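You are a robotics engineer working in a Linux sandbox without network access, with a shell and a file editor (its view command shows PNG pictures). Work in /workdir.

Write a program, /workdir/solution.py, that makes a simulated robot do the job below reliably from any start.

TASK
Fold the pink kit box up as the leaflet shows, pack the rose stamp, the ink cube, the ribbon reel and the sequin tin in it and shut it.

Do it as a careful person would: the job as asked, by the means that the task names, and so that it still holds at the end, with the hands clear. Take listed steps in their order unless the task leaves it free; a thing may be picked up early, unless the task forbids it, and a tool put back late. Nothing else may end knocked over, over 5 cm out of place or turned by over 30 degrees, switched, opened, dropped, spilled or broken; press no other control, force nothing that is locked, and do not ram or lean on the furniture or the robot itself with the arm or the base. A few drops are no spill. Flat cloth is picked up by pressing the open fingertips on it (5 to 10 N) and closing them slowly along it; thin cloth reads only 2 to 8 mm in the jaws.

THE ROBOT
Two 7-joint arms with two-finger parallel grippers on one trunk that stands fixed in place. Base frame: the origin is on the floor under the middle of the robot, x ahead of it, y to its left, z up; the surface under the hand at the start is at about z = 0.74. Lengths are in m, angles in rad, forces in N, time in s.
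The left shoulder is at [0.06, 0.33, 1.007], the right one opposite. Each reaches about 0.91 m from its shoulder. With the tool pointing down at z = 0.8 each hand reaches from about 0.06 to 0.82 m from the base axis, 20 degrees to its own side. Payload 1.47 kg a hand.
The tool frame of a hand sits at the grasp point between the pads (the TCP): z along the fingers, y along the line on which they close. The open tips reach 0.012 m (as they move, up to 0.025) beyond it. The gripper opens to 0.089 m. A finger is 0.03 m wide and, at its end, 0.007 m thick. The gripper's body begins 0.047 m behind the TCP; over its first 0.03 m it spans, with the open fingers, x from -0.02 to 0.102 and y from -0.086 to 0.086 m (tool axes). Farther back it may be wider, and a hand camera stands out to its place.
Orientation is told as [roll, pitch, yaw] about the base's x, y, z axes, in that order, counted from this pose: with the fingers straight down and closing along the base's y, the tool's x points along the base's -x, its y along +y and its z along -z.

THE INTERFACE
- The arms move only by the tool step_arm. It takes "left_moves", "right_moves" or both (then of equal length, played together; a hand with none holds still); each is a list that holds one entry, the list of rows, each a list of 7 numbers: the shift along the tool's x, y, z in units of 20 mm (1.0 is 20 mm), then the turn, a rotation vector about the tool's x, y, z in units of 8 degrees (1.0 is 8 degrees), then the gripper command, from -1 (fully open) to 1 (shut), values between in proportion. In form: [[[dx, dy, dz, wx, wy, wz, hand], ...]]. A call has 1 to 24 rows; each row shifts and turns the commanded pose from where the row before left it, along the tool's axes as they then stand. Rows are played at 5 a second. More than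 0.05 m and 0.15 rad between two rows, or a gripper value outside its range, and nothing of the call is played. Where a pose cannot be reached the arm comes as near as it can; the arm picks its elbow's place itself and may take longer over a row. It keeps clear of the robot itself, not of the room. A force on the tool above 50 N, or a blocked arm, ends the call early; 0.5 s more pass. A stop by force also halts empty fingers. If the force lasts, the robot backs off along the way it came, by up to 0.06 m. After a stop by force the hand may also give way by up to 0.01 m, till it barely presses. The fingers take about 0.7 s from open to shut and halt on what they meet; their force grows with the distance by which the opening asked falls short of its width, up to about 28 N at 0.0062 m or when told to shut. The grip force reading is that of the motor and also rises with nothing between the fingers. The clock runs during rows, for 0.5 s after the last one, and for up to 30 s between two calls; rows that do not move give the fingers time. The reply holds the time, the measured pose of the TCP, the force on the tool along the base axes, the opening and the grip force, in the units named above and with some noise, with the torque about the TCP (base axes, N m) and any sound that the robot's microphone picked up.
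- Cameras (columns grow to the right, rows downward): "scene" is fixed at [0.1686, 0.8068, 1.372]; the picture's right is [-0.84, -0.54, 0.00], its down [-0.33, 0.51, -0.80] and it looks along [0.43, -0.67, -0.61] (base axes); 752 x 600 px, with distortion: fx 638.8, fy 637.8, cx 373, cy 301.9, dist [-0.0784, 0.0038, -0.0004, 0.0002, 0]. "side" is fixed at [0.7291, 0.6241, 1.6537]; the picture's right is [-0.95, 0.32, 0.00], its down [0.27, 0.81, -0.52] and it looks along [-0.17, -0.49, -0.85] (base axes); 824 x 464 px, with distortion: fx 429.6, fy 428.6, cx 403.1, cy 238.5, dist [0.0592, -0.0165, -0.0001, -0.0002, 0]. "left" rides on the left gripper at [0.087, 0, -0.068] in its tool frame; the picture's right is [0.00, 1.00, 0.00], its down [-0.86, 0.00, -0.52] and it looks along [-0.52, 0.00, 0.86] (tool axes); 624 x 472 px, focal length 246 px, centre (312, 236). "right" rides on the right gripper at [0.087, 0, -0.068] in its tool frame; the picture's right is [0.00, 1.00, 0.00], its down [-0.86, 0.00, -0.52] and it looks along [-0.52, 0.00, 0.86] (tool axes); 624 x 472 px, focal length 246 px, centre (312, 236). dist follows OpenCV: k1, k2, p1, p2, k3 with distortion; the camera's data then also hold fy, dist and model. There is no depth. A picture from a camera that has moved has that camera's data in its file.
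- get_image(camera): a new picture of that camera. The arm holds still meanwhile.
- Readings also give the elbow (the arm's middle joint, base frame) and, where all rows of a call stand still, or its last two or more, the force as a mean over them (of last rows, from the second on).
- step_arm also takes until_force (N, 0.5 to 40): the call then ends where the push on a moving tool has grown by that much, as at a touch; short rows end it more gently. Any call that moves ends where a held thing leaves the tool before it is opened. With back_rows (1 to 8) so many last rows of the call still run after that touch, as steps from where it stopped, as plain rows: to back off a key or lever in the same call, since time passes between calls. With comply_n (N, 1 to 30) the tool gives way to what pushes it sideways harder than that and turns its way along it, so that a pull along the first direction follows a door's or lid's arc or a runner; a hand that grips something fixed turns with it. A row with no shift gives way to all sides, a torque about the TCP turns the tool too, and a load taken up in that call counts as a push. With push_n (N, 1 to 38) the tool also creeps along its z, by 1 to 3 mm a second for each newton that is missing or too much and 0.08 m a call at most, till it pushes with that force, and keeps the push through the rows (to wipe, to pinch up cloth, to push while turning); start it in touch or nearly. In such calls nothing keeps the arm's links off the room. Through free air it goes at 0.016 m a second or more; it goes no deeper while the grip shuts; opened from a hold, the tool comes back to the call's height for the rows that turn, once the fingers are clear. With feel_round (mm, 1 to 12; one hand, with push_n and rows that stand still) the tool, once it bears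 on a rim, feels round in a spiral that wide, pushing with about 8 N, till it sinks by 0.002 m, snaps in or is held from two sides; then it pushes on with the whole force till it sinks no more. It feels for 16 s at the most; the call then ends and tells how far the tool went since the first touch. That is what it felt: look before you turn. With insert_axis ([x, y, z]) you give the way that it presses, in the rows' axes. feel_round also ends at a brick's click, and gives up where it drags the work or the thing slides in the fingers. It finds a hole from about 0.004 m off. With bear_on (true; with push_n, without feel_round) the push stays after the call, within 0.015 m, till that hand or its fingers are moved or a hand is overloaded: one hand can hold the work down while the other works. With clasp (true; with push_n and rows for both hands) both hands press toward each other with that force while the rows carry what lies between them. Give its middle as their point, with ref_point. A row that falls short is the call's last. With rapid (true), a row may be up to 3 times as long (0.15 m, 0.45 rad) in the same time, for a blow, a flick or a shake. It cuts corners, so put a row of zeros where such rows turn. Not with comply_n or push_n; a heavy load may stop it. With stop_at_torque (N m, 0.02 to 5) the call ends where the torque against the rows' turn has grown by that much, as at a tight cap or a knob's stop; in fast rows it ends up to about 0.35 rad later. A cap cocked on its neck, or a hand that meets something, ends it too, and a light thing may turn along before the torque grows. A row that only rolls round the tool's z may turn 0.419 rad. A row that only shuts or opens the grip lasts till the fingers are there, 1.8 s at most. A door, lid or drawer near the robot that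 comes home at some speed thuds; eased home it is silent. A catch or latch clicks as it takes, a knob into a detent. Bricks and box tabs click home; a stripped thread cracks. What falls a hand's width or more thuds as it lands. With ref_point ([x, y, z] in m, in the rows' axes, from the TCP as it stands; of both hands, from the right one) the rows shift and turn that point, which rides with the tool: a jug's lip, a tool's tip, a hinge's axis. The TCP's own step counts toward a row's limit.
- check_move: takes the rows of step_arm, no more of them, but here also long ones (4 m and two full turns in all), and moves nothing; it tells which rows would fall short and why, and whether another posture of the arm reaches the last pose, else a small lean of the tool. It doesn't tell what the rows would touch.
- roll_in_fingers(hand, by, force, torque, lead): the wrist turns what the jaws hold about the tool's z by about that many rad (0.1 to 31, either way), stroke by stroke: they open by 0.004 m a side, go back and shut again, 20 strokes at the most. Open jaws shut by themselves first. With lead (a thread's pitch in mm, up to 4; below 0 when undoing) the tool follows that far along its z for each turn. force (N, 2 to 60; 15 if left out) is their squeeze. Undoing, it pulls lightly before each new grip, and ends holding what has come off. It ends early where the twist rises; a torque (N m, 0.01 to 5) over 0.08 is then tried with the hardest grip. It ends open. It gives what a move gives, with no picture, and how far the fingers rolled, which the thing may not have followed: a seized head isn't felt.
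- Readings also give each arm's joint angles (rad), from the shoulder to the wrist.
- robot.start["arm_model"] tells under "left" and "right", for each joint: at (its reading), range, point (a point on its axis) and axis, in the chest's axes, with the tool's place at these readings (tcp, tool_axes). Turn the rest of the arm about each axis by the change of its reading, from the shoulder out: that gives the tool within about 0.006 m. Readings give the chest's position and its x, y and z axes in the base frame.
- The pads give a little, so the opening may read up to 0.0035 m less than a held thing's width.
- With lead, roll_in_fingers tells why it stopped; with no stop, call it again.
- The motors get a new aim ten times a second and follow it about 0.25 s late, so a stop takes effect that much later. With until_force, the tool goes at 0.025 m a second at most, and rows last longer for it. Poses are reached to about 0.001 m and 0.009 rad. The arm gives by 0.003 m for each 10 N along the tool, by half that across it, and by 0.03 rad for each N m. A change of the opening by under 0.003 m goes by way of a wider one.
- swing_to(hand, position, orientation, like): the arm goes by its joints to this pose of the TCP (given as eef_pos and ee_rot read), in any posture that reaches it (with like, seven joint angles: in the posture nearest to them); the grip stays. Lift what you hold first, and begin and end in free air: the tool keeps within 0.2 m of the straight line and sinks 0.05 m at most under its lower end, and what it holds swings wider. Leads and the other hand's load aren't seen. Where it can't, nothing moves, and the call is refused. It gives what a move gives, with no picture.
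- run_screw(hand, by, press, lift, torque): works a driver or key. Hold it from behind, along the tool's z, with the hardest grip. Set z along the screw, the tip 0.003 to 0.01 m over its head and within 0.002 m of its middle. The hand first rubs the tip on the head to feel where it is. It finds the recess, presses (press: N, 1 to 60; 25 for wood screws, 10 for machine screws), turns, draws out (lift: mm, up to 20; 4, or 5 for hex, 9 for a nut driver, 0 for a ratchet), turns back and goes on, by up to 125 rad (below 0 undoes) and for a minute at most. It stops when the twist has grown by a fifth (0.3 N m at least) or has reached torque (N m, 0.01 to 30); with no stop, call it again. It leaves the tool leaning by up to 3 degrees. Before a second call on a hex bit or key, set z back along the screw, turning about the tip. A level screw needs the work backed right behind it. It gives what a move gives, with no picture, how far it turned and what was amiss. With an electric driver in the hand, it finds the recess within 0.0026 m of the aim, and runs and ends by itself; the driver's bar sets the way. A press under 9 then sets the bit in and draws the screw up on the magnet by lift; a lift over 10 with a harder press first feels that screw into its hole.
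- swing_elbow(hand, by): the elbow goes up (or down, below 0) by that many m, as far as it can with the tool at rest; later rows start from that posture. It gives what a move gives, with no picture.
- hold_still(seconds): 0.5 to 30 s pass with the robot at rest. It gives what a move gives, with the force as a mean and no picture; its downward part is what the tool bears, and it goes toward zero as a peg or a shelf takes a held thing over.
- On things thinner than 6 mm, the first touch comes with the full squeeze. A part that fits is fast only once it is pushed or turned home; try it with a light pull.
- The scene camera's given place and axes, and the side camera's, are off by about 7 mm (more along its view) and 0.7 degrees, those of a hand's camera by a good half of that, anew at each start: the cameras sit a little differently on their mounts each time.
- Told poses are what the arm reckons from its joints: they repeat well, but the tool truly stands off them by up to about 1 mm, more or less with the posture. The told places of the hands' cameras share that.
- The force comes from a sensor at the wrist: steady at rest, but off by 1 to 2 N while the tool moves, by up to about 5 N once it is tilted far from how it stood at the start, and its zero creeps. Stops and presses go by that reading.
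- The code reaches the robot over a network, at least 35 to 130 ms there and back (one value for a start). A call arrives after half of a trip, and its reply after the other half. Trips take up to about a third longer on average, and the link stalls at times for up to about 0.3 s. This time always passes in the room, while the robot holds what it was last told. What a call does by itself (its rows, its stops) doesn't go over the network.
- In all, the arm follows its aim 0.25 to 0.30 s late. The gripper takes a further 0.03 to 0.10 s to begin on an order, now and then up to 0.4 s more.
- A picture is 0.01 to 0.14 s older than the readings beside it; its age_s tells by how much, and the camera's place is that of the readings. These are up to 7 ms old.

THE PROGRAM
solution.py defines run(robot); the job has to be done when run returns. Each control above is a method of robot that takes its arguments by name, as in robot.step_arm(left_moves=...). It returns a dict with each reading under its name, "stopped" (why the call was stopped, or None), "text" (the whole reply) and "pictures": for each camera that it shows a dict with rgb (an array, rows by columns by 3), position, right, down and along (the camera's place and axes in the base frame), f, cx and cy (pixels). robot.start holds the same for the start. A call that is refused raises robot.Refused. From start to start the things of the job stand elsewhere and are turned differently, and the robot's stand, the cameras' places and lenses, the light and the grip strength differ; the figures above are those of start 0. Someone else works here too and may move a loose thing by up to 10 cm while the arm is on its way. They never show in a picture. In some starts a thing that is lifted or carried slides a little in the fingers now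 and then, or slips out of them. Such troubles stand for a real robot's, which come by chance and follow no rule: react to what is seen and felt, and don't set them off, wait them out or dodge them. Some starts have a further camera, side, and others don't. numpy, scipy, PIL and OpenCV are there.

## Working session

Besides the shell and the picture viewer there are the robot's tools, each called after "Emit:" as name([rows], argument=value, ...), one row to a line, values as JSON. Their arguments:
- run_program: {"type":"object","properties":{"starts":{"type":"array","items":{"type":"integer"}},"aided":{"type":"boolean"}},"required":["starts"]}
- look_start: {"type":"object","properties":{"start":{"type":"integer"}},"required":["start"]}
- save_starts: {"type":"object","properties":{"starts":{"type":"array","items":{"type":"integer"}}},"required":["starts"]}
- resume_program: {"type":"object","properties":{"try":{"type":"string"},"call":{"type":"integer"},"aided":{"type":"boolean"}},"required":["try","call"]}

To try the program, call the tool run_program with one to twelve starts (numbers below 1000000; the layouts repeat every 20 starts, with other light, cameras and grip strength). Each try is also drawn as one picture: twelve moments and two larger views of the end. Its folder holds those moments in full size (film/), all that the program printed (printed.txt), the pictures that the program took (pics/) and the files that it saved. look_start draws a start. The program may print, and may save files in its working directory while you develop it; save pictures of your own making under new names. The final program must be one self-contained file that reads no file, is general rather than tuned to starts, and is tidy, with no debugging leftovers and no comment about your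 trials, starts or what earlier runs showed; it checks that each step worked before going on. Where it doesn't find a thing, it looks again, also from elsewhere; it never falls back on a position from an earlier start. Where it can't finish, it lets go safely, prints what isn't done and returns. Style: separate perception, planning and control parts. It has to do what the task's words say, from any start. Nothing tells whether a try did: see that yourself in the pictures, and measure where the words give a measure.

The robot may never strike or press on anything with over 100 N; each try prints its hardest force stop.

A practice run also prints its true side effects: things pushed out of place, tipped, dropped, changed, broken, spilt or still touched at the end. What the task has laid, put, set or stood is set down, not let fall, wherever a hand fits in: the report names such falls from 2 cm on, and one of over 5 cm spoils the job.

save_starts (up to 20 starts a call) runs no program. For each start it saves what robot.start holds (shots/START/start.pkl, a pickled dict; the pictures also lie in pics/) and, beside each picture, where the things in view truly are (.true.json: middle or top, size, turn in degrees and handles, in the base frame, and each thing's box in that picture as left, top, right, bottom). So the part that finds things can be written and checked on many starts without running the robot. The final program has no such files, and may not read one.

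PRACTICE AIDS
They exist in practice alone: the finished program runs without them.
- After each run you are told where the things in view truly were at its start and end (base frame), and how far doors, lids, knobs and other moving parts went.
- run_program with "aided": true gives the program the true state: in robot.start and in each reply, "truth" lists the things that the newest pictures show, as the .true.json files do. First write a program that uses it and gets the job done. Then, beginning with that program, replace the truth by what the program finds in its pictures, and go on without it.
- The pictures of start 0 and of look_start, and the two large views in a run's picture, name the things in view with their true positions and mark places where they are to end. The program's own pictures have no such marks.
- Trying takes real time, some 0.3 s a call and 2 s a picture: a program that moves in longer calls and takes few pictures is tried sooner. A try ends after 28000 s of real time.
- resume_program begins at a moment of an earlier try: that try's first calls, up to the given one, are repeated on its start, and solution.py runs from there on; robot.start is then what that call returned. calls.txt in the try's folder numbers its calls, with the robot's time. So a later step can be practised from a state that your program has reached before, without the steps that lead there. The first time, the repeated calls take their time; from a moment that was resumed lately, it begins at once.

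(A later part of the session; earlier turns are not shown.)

View /workdir/v/a.png

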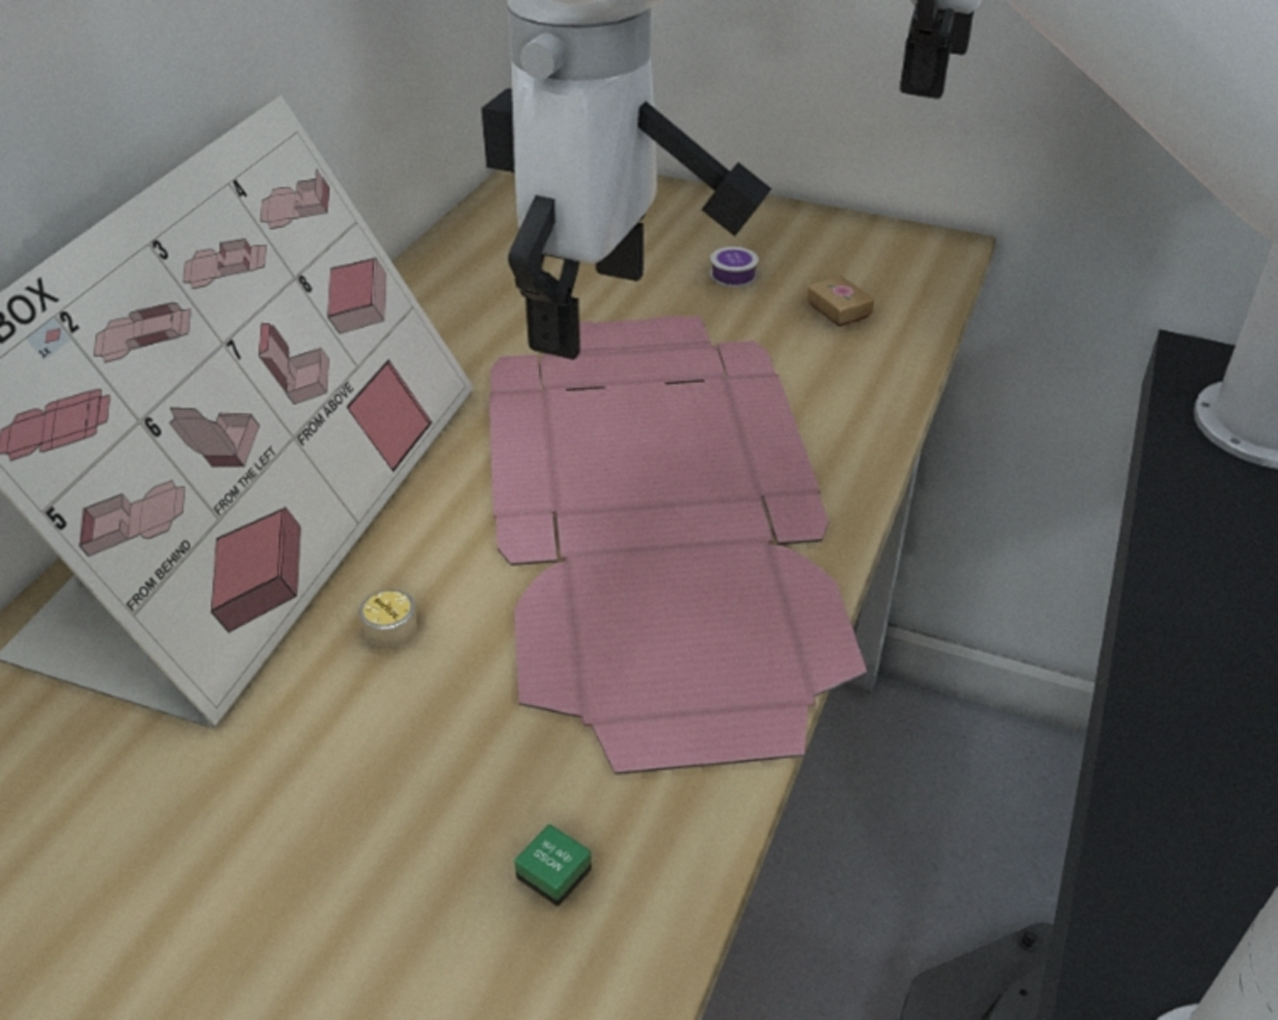

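```bash
cd /workdir; sed -n '/^Hold = /,$p' src/c3_plan.py; sed -n 1,128p src/b_model.py
```

```text
Hold = namedtuple("Hold", "x y gap lean force")
Station = namedtuple("Station", "end hold x y camera")  # the working hand, the other's hold, and where to look from
Fold = namedtuple("Fold", "station catch_at push_at bend seconds enough")

FOLDS = {
    "far side": Fold(Station(-1, Hold(-25, 65, OPEN, 18, 32), 50, -110, -Y), -10, -62, 158, 20, 80),
    "near side": Fold(Station(-1, Hold(10, 65, 55, 18, 30), -50, -110, -Y), None, -62, 154, 20, 80),
    "far wing": Fold(Station(1, Hold(-25, 162, OPEN, 22, 32), 45, 320, Y), 232, 276, 158, 15, 87),
    "near wing": Fold(Station(1, Hold(5, 162, 50, 22, 30), -45, 320, Y), None, 276, 158, 15, 87),
    "flap": Fold(Station(1, Hold(0, 175, 60, 25, 32), 0, 340, X), 0, 0, 114, 0, 42),
}
BACK_EARS = Station(1, Hold(0, -150, OPEN, 10, 25), 0, 90, Y)
FRONT_EARS = Station(-1, Hold(0, 55, 60, 22, 32), 0, -110, -Y)
FRONT = FRONT_EARS._replace(y=-150, camera=X)
BACK = Station(1, Hold(0, -56, 50, 20, 20), 0, 340, X)


def hold_pose(station, height):
    hold, end = station.hold, -station.end
    axes = hand_axes(end * Y, 0, end * hold.lean)
    return tip_pose([hold.x, hold.y, height], axes, hold.gap, 13 * axes[:, 0])


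def look_pose(station, height=110):
    return tip_pose([station.x, station.y, height], hand_axes(station.camera), OPEN)


class Stroke:
    """Poses that lay the lower edge of one open finger's pad against a panel as it turns about its crease."""

    def __init__(self, name, along, camera):
        panel = PANELS[name]
        self.out = panel.out
        self.crease = panel.hinge * (X + Y) + along * np.abs(np.cross(panel.out, Z))
        self.length = ((panel.outline - panel.hinge[:2]) @ panel.out[:2]).max()
        self.axes = hand_axes(camera, *(4 * panel.out[:2]))

    def at(self, angle, beyond, lift=0.0, gap=OPEN):
        pad = self.axes[:, 1] * np.sign(self.axes[:, 1] @ self.out) * gap / 2
        point = self.crease + (self.length + beyond) * (self.out * cos(angle) + Z * sin(angle)) + lift * Z
        return tip_pose(point, self.axes, gap, pad)

    def prise(self, level):
        """Press the pad on the flat panel's cut edge and take it up by friction, so far that it stays off the table."""
        return [shifted(self.at(a, 0, level - (a == 0)), -11 * (self.out * cos(a - 15) + 0.4 * Z * max(0, sin(a - 15))))
                for a in (0, 0, 10, 20, 30, 38)]

    def let_down(self):
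        return [self.at(a, 12) for a in (24, 18, 11, 5)]

    def scoop(self, level):
        """Slide the fingertip under the edge and start it upward."""
        return [self.at(0, 6, level), self.at(0, -9, level)] + [self.at(a, -9, min(level, 0) * (1 - a / 45)) for a in (10, 20, 30)]

    def behind(self, angle, beyond):
        """Behind the rising panel, the jaws narrowing to keep off the hand that holds."""
        return self.at(angle, beyond, gap=np.interp(angle, [45, 100], [OPEN, 45]))

    def push_over(self, start, bend):
        return [self.behind(a, -9) for a in np.linspace(start, bend, 12)]

    def let_back(self, bend):
        return [self.behind(bend - back, beyond) for back, beyond in ((20, -9), (40, -2), (56, 12))]


def ear_stroke(end, side):
    """The poses before, for and after pushing an ear in; the other finger backs its side wall."""
    out, inward = end * Y, -side * X

    def at(angle, radius=46):
        gap = radius * sin(max(angle, 90)) + np.interp(angle, [-55, 30, 120, 158], [-36, 14, 14, 3])
        point = vec(84 * side, 101 * end, 10) + radius * (out * cos(angle) + inward * sin(angle))
        return tip_pose(point - inward * gap / 2, hand_axes(out), gap)

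    return shifted(at(-55), -6 * inward), [at(a) for a in np.linspace(-40, 158, 15)], [at(a) for a in (135, 110, 85, 60)]


def rising(end, angle):
    """The way along a panel that has turned up by this angle at one end of the floor."""
    return vec(0, end * cos(angle), sin(angle))


def behind_front(wall, slope, out=26, gap=45):
    """The outer pad's lower edge behind the inner wall, which stands at this slope on the front wall at its angle."""
    axes = hand_axes(X, 0, -np.clip(90 - slope, 0, 30))
    point = PANELS["front wall"].hinge + 58 * rising(-1, wall) + out * rising(-1, slope) + CARD / 2 * rising(-1, slope - 90)
    return tip_pose(point, axes, gap, axes[:, 1] * gap / 2)


FRONT_UP = [(0, 45, 38, 60), (15, 50, 30), (40, 68), (65, 88), (92, 112)]
FRONT_BACK = [(65, 80), (42, 58), (42, 58, 75)]


def rolling(wall, top, inner, lean, lag, out, off=3.5):
    """One finger behind the front wall and the other's tip on the inner wall, for these three crease angles."""
    axes, slope = hand_axes(X, 0, -lean), wall + top + inner
    point = 51 * rising(-1, wall) + 7 * rising(-1, wall + top) + out * rising(-1, slope) + off * rising(-1, slope - 90)
    closing, normal = -axes[:, 1], rising(-1, wall - lag + 90)
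    gap = np.clip((point @ normal + 2.5) / (closing @ normal) - FINGER_END / 2, 0, OPEN)
    return tip_pose(PANELS["front wall"].hinge + point, axes, gap, closing * (gap + FINGER_END) / 2)


# While the wall presses the ears down, the fingertip slides toward the crease: pushed inward, the wall would clamp the sides.
ROLL = [rolling(*state) for state in [
    (38, 0, 7, 45, 0, 70, 30), (38, 0, 7, 45, 0, 28, 14), (70, 6, 14, 45, 3, 28), (92, 14, 16, 45, 5, 30), (90, 40, 18, 45, 5, 32),
    (88, 62, 18, 45, 4, 30), (86, 82, 18, 45, 2, 26), (86, 98, 20, 40, 0, 22), (90, 100, 30, 30, -2, 24), (90, 97, 45, 15, -3, 30),
    (90, 97, 52, 0, -3, 36)]]
ROLL_AGAIN = [shifted(ROLL[5], -65 * Y), *ROLL[5:]]  # for a wall that has sprung back or still stands


def sweeping(slant, out):
    """The outer pad on the wall's top edge and the inner fingertip low on the inner wall, which hangs at this slant."""
    axes = hand_axes(X, 0, 12)
    closing, point = -axes[:, 1], 10 * Y + out * rising(1, slant - 90)
    gap = point @ closing
    return tip_pose(vec(0, -90.5, 52.5) + point, axes, gap, closing * gap / 2)


SLANTS = (-8, -12, -16)
ASTRIDE_FRONT = sweeping(16, 38)._replace(gap=48)
OVER_FRONT = tip_pose([0, -84, 64], hand_axes(X), 0)


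def on_flap(wall, flap, gap=0, out=20):
    """The jaws round the lid's flap, for this angle of the back wall; the flap straightens as the wall rises."""
    slope = wall + np.interp(wall, [0, 90], [flap, 22])
    point = PANELS["back wall"].hinge + 219.3 * rising(1, wall) + out * rising(1, slope)
    return tip_pose(point, turn(X, slope - 90) @ hand_axes(X, -20), gap)


def on_lid(wall, lid, out, lean, gap=OPEN, off=0):
    """One fingertip on the lid's outside; with the jaws open, the other is behind the back wall."""
    axes, slope = hand_axes(X, 0, lean), wall + lid
    point = PANELS["back wall"].hinge + 51 * rising(1, wall) + out * rising(1, slope) + (CARD / 2 + off) * rising(1, slope - 90)
    return tip_pose(point, axes, gap, axes[:, 1] * (gap + FINGER_END) / 2)


def lid_ajar(angle):
    return on_lid(88, 92 - angle, 91, angle + 9.5)


BEHIND_LID = (37, 0, 215, 20, 0, 45)
LID_OVER = [(37, 0, 170, 35, 0, 40), (37, 0, 152, 35, 0, 10), (55, 3, 150, 38, 0, 3), (75, 12, 140, 42, 0), (88, 18, 125, 45, 40),
            (89, 35, 100, 38), (89, 48, 86, 34), (89, 60, 86, 31), (88, 70, 86, 29.5), (88, 70, 91, 29.5)]


def at_front(y, z, lean=10):
    """The shut fingers of the front hand, with the edge that faces the box at this place."""
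    axes = hand_axes(-Y, 0, -lean)
    return tip_pose([0, y, z], axes, 0, -FINGER_HALF_WIDTH * axes[:, 0])


LEVEL_WITH_LID = at_front(-170, 40, 35)._replace(gap=OPEN)


def tuck_stroke():
    """Turn the flap of the lid, which stands ajar, down and in over the front wall."""
    return [at_front(-64 - 43 * cos(a), 110 - 43 * sin(a) - np.interp(a, [20, 90], [13, 4])) for a in (20, 35, 50, 65, 78, 90)]


def is_at(frame, goal):
    ends = np.array([-60 * Y, 280 * Y])
    return (np.abs(goal.to_local(frame.to_base(ends)) - ends) < (11, 12, 1)).all()


def hand_boxes(gap):
    """The hand as boxes (low and high corner, tool axes): fingers, knuckles, body and, last, the camera."""
    pad, tip = gap / 2, tip_reach(gap)
    half = [((-15, pad, tip - 12), (15, pad + 7, tip)),
            ((-15, pad, tip - 30), (15, pad + 12, tip - 12)),
            ((-16, pad, tip - 42), (16, pad + 20, tip - 30)),
            ((-18, pad, tip - 52), (18, pad + 27, tip - 42)),
            ((-20, min(pad, 25), -80), (20, pad + 43, tip - 52))]
    other = [((lo[0], -hi[1], lo[2]), (hi[0], -lo[1], hi[2])) for lo, hi in half]
    body = [((-38, -52, -300), (38, 52, -47)), ((-58, -30, -125), (-38, 30, -80)), ((38, -25, -105), (116, 25, -55))]
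    return np.array(half + other + body, float)


# =============================================================================
# The blank and the things to pack
# =============================================================================

CARD = 3.0
INSIDE_MIDDLE, INSIDE_HALF = vec(0, 1.5), 71.0  # the floor that stays free of wings and flap
ACROSS = {-1: "near", 1: "far"}
ALONG = {-1: "front", 1: "back"}

Panel = namedtuple("Panel", "parent hinge out outline")


def cut_blank():
    """Each panel as it lies flat in the box's frame, with the crease that joins it to its parent."""
    panels = {}

    def add(name, parent, hinge, out, outline, both_halves=False):
        outline = np.array(outline, float)
        if both_halves:
            outline = np.vstack([outline, outline[::-1] * (-1, 1)])
        if cv2.contourArea(outline.astype(np.float32), oriented=True) < 0:
            outline = outline[::-1]
        panels[name] = Panel(parent, hinge + CARD / 2 * Z, out, outline)

    add("floor", None, 0 * Y, Y, [(84, -89), (84, 89)], True)
    add("front wall", "floor", -89 * Y, -Y, [(85.5, -89), (85.5, -140)], True)
    add("wall top", "front wall", -140 * Y, -Y, [(81, -140), (81, -147)], True)
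    add("inner wall", "wall top", -147 * Y, -Y, [(81, -147), (79, -196)], True)
    add("back wall", "floor", 89 * Y, Y, [(84, 89), (84, 140)], True)
    add("lid", "back wall", 140 * Y, Y, [(80, 140), (80, 308)], True)
    add("flap", "lid", 308 * Y, Y, [(75, 308), (63, 351)], True)
    for x, across in ACROSS.items():
        add(f"{across} tab", "inner wall", -196 * Y, -Y, np.multiply([(30, -196), (63, -196), (62, -199), (31, -199)], (x, 1)))
        add(f"{across} side", "floor", 84 * x * X, x * X, np.multiply([(84, -86), (136, -86), (136, 86), (84, 86)], (x, 1)))
        wing = [(80, 146), (95, 153), (106, 164), (115, 177), (122.5, 194), (122.5, 286), (80, 302)]
        add(f"{across} wing", "lid", 80 * x * X, x * X, np.multiply(wing, (x, 1)))
        for y, along in ALONG.items():
            ear = [(88, 86), (134, 86), (134, 125), (124, 145), (88, 145)]
            add(f"{across} {along} ear", f"{across} side", 86 * y * Y, y * Y, np.multiply(ear, (x, y)))
    return panels


PANELS = cut_blank()


class Shape:
    """The blank with its creases bent by the given angles."""

    def __init__(self, angles):
        self.angles = angles
        self.placing = {None: (np.eye(3), 0 * Z)}
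        for name, panel in PANELS.items():
            axes, shift = self.placing[panel.parent]
            bend = turn(np.cross(panel.out, Z), angles.get(name, 0.0))
            self.placing[name] = (axes @ bend, shift + axes @ (panel.hinge - bend @ panel.hinge))

    def bent(self, angles):
        return Shape({**self.angles, **angles})

    def place(self, name, flat, depth=CARD / 2):
        axes, shift = self.placing[name]
        return flat @ axes[:, :2].T + depth * axes[:, 2] + shift

    def surface(self, spacing):
        """Points spread over all panels."""
        return np.vstack([self.place(name, fill(panel.outline, spacing)) for name, panel in PANELS.items()])

    def first_hit(self, eye, points):
        """At what fraction of the way from the eye to each point the line of sight meets card."""
        first = np.full(len(points), np.inf)
        for name, panel in PANELS.items():
            axes, shift = self.placing[name]
            start, ways = (eye - shift) @ axes, (points - eye) @ axes
            share = (CARD * (start[2] > CARD / 2) - start[2]) / (ways[:, 2] + 1e-9)
            offsets = (start[:2] + share[:, None] * ways[:, :2])[:, None] - panel.outline
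            inward = (np.roll(panel.outline, -1, axis=0) - panel.outline)[:, ::-1] * (-1, 1)
            met = (share > 0) & ((offsets * inward).sum(axis=2) >= 0).all(axis=1)
            first[met] = np.minimum(first, share)[met]
        return first

    def edges(self, names, eye, spacing):
        """Points on the rims of the panels' faces toward the eye, with the ways along and off the rim."""
        parts = []
        for name in names:
            axes, shift = self.placing[name]
            points, along = rim_of(PANELS[name].outline, spacing, 3)
            face = CARD * ((eye - shift) @ axes[:, 2] > CARD / 2)
            parts.append([self.place(name, points, face), along @ axes[:, :2].T, (along[:, ::-1] * (1, -1)) @ axes[:, :2].T])
        return np.concatenate(parts, axis=1)


def rim_of(outline, spacing, margin):
    """Points along an outline that keep a margin from its corners, and its direction at each."""
    points, along = [], []
    for a, b in zip(outline, np.roll(outline, -1, axis=0)):
        length = np.linalg.norm(b - a)
        for distance in np.linspace(margin, length - margin, max(0, int((length - 2 * margin) // spacing) + 1)):
            points.append(a + distance * (b - a) / length)
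            along.append((b - a) / length)
    return np.array(points), np.array(along)


def fill(outline, spacing):
    """Points on and within a convex outline."""
    rim = rim_of(outline, spacing, 0)[0]
    middle = rim.mean(axis=0)
    rings = np.arange(1, 0.01, -spacing / np.abs(rim - middle).max())
    return np.vstack([(middle + ring * (rim - middle))[::round(1 / ring)] for ring in rings])
```

```bash
cd /workdir && cat src/c1_view.py
```

```text
# =============================================================================
# Perception: pictures
# =============================================================================

CARD_COLOUR = np.exp([0.30, 0.0, 0.06])
PINK = np.float32([0.63, -1.0, 0.37])  # reads zero on grey and on wood
GREEN = np.float32([-1.0, 0.7, 0.7])  # reads near zero on pink and on wood
IS_CARD = 0.11  # pink over brightness


def white_balance(picture):
    """Gains that give the card, the largest pink thing in sight, its own colour."""
    pixels = cv2.blur(picture["rgb"].astype(np.float32) + 1, (5, 5)).reshape(-1, 3)
    red, green, blue = pixels.T
    card = pixels[(red * blue > 1.3 * green ** 2) & (red > 1.1 * blue) & (red > 60) & (red < 250)]
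    if len(card) < 300:
        return np.ones(3)
    return CARD_COLOUR / np.median(card / card[:, 1:2], axis=0)


def balanced(rgb, gains):
    """The picture with the gains applied; an overexposed channel is at least as bright as the others."""
    colours = (rgb * gains).astype(np.float32)
    return np.where(rgb > 248, colours.max(axis=-1, keepdims=True), colours)


class View:
    """A picture with its camera's place. mount corrects that: a shift and a turn in the camera's axes."""

    BLOCK = 4  # pixels

    def __init__(self, camera, picture, gains, mount, hands):
        self.mount = mount
        self.told_eye = 1000 * np.asarray(picture["position"], float)
        self.told_axes = np.column_stack([picture[name] for name in ("right", "down", "along")])
        self.focal = vec(picture["f"], picture.get("fy", picture["f"]))
        self.centre = vec(picture["cx"], picture["cy"]) - 0.5
        self.radial = np.asarray(picture.get("dist", (0, 0)))[:2]
        self.rgb = cv2.GaussianBlur(balanced(picture["rgb"], gains) + 1, (0, 0), 0.7)
        self.clear = self._blocks_clear_of(hands, camera)

    def _blocks_clear_of(self, hands, camera):
        blocks = grid((1.5, 1.5), self.rgb.shape[1::-1], self.BLOCK, 1.0)
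        rays = (blocks - [*self.centre, 0]) / [*self.focal, 1] @ self.told_axes.T
        clear = np.ones(rays.shape[:2], bool)
        for hand, pose in hands.items():
            for low, high in hand_boxes(pose.gap)[:-1 if hand == camera else None]:
                enter, leave = crossing((self.eye - pose.tcp) @ pose.axes, rays @ pose.axes, low - 4, high + 4)
                clear &= enter.clip(0) > leave
        return np.pad(clear[1:-1, 1:-1], 1)

    @property
    def eye(self):
        return self.told_eye + self.told_axes @ self.mount[:3]

    def project(self, points):
        local = (points - self.eye) @ (self.told_axes @ turn(self.mount[3:], 1.0))
        flat = np.where(local[..., 2:] > 1, local[..., :2], 9.0) / np.maximum(local[..., 2:], 1)
        square = np.minimum((flat ** 2).sum(axis=-1, keepdims=True), 1.5)
        return flat * (1 + self.radial[0] * square + self.radial[1] * square ** 2) * self.focal + self.centre

    def colours(self, pixels):
        return cv2.remap(self.rgb, pixels.astype(np.float32), None, cv2.INTER_LINEAR, borderMode=cv2.BORDER_REPLICATE)

    def shows(self, pixels):
        """Which pixels lie in the picture with neither hand in the way."""
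        blocks = (pixels // self.BLOCK).clip(0, vec(*self.clear.shape) - 1).astype(int)
        return self.clear[blocks[..., 0], blocks[..., 1]]

    def from_above(self, points):
        """The colours at a grid of points, and which of them are really seen."""
        pixels = self.project(points)
        return self.colours(pixels), self.shows(pixels)


def pinkness(colours):
    return colours @ PINK / (colours.mean(axis=-1) + 5)


def tint(colours):
    """Red over green, blue over green and brightness, as logarithms."""
    red, green, blue = np.moveaxis(np.log(colours + 8), -1, 0)
    return np.stack([red - green, blue - green, green], axis=-1)


def is_wood(colours):
    return (np.abs(tint(colours)[..., 1] + 0.28) < 0.16) & (np.abs(pinkness(colours)) < 0.06)


# =============================================================================
# Perception: the box
# =============================================================================

WORKSPACE = vec(100, -760), vec(1060, 760)


def search_box(views, shape, table):
    """The frame, to some mm, in which most of the shape falls on pink."""
    cell, reach = 6.0, 64
    points = shape.surface(12)
    levels = np.round(points[:, 2] / 20) * 20
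    votes = {}
    for level in np.unique(levels):
        seen = [view.from_above(grid(*WORKSPACE, cell, table + max(level, CARD))) for view in views]
        vote = sum(np.where(pinkness(colours) > IS_CARD, 1.0, -1.0) * shown for colours, shown in seen)
        votes[level] = np.pad(vote / np.maximum(sum(shown for _, shown in seen), 1), reach).astype(np.float32)
    best = []
    for yaw in np.arange(-180.0, 180.0, 2.5):
        cells = np.round(points @ turn(Z, yaw).T / cell).astype(int)[:, :2] + reach
        score = 0
        for level, vote in votes.items():
            stencil = np.zeros((2 * reach + 1,) * 2, np.float32)
            np.add.at(stencil, tuple(cells[levels == level].T), 1)
            score = score + cv2.matchTemplate(vote, stencil, cv2.TM_CCORR)
        best.append((score.max(), yaw, np.unravel_index(score.argmax(), score.shape)))
    _, yaw, at = max(best)
    return Frame([*(WORKSPACE[0] + cell * np.array(at)), table], wrap(yaw, 180), 1 if -90 <= yaw < 90 else -1)


def visible_edges(view, frame, shape, names, spacing):
    """The panels' edge points in sight: where, their pixels, the picture's way off the card, and if card lies there too."""
    eye = frame.to_local(view.eye)
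    points, along, off = shape.edges(names, eye, spacing)
    pixels, ahead, beside = (view.project(frame.to_base(p)) for p in (points, points + along, points + off))
    normals = unit((ahead - pixels)[:, ::-1] * (1, -1) + 1e-9)
    scale = ((beside - pixels) * normals).sum(axis=1, keepdims=True)
    normals, scale = normals * np.sign(scale), np.abs(scale).clip(0.01)
    seen = (scale[:, 0] > 0.15) & view.shows(pixels) & (shape.first_hit(eye, points - off) > 0.99)
    on_card = np.isfinite(np.minimum(*(shape.first_hit(eye, points + off * step / scale) for step in (1.5, 4))))
    return points[seen], pixels[seen], normals[seen], on_card[seen]


def pink_profiles(view, pixels, normals, steps):
    colours = view.colours(pixels[:, None] + steps[:, None] * normals[:, None])
    return colours @ PINK, pinkness(colours)


def match_outline(view, frame, shape, firm, reach):
    """Pair outline points that lie on the table or on firm panels with the nearby pixels where the pink ends.

    Also returns how many should have been found, which leaves out those where the picture is washed out.
    """
    parts = []
    for names, highest in (([name for name in PANELS if name not in firm], 2 * CARD), (["floor", *firm], np.inf)):
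        points, pixels, normals, on_card = visible_edges(view, frame, shape, names, 6)
        parts.append(np.hstack([points, pixels, normals])[~on_card & (points[:, 2] < highest)])
    points, pixels, normals = np.hsplit(np.vstack(parts), [3, 5])
    if not len(points):
        return points, pixels, normals, 0
    steps = np.arange(-reach - 3, reach + 3.1, 0.5)
    pink, share = pink_profiles(view, pixels, normals, steps)
    inside, outside, fall = pink[:, :-12], pink[:, 12:], pink[:, 4:-8] - pink[:, 8:-4]
    ends = (share[:, :-12] > IS_CARD) & (outside < 0.5 * inside)
    peak = (fall * ends).argmax(axis=1)[:, None]
    weights = (fall - 0.5 * np.take_along_axis(fall, peak, 1)).clip(1e-6) * (np.abs(np.arange(fall.shape[1]) - peak) < 6)
    found = pixels + normals * (weights @ steps[6:-6] / weights.sum(axis=1))[:, None]
    good = ends.any(axis=1)
    washed_out = view.colours((pixels - 3 * normals)[None])[0].min(axis=1) > 215
    return points[good], found[good], normals[good], (good | ~washed_out).sum()


MOUNT_DOUBT = vec(4, 4, 5, 0.4, 0.4, 0.4)


def fit_box(views, frame, shape, firm=(), mounts=()):
    """Refine the frame, and the given camera mounts, on the outline.

    Also returns the share of the outline that fits, and whether that part fixes the frame in both directions.
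    """
    told = np.ravel(mounts)

    def moved(change):
        for mount, values in zip(mounts, change[3:].reshape(-1, 6)):
            mount[:] = values
        return Frame(frame.origin + change[:3] * (X + Y), frame.yaw + change[2], frame.lid_side)

    def misses(change):
        trial = moved(change)
        return np.concatenate([((view.project(trial.to_base(points)) - found) * normals).sum(axis=1)
                               for view, (points, found, normals, _) in zip(views, matches)])

    def costs(change):
        miss = misses(change)
        doubt = np.r_[10, 10, 3, np.tile(MOUNT_DOUBT / 3, len(mounts))]
        return np.r_[miss / (1 + (miss / tolerance) ** 2) ** 0.4, change / doubt]

    change = np.r_[0, 0, 0, told]
    for reach, tolerance in ((16, 5), (8, 2), (5, 1), (4, 0.7)):
        matches = [match_outline(view, moved(change), shape, firm, reach) for view in views]
        change = optimize.least_squares(costs, change).x
    miss = misses(change)
    ways = unit(np.transpose([misses(change + step) - miss for step in np.eye(len(change))[:2]]) + 1e-9)[np.abs(miss) < 3.0]
    fixed = len(ways) > 27 and np.linalg.eigvalsh(ways.T @ ways)[0] > 3
    return moved(change), len(miss) / max(sum(match[3] for match in matches), 25), fixed


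def edge_support(views, frame, shape, names):
    """How clearly the pink falls off along the panels' edges, away from the first one's crease, from 0 to 1."""
    total, count = 0.0, 8
    (axes, shift), panel = shape.placing[names[0]], PANELS[names[0]]
    for view in views:
        points, pixels, normals, _ = visible_edges(view, frame, shape, names, 5)
        moving = ((points - shift) @ axes - panel.hinge) @ panel.out > 1
        if moving.any():
            pink, share = pink_profiles(view, pixels[moving], normals[moving], vec(-2.5, -1.0, 1.0))
            fall = (pink[:, 1] - pink[:, 2]) / pink.max(axis=1).clip(1)
            total += (fall.clip(0, 1) * (share[:, 0] > IS_CARD)).sum()
            count += moving.sum()
    return total / count


def lid_gap(view, frame):
    """How far card shows above the front wall, in a picture taken level with its top."""
    x, z = np.meshgrid(np.arange(-50, 51, 5), np.arange(54, 100))
    colours = view.colours(view.project(frame.to_base(np.dstack([x, np.full(x.shape, -80), z]))))
    return (np.median(pinkness(colours), axis=1) > IS_CARD).sum()
```

```bash
cd /workdir && ls && cmp solution.py v/final_076.py && wc -l src/*
```

```text
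P.py
e1.py
e2.py
e3.py
ed.py
lg
lib0.py
mk.py
mk.sh
pics
py
runs
s1.py
shots
solution.py
src
start0
summ.py
t1.py
t2.py
t3.py
t4.py
t5.py
t6.py
t7.py
t8.py
t9.py
tj.py
v
vz.py
x1.py
x2.py
  162 src/a_head.py
  140 src/b_model.py
  218 src/c1_view.py
  189 src/c2_scene.py
  412 src/c3_plan.py
  147 src/d_arms.py
  455 src/e_job.py
   86 src/z_dbg.py
 1809 total
```

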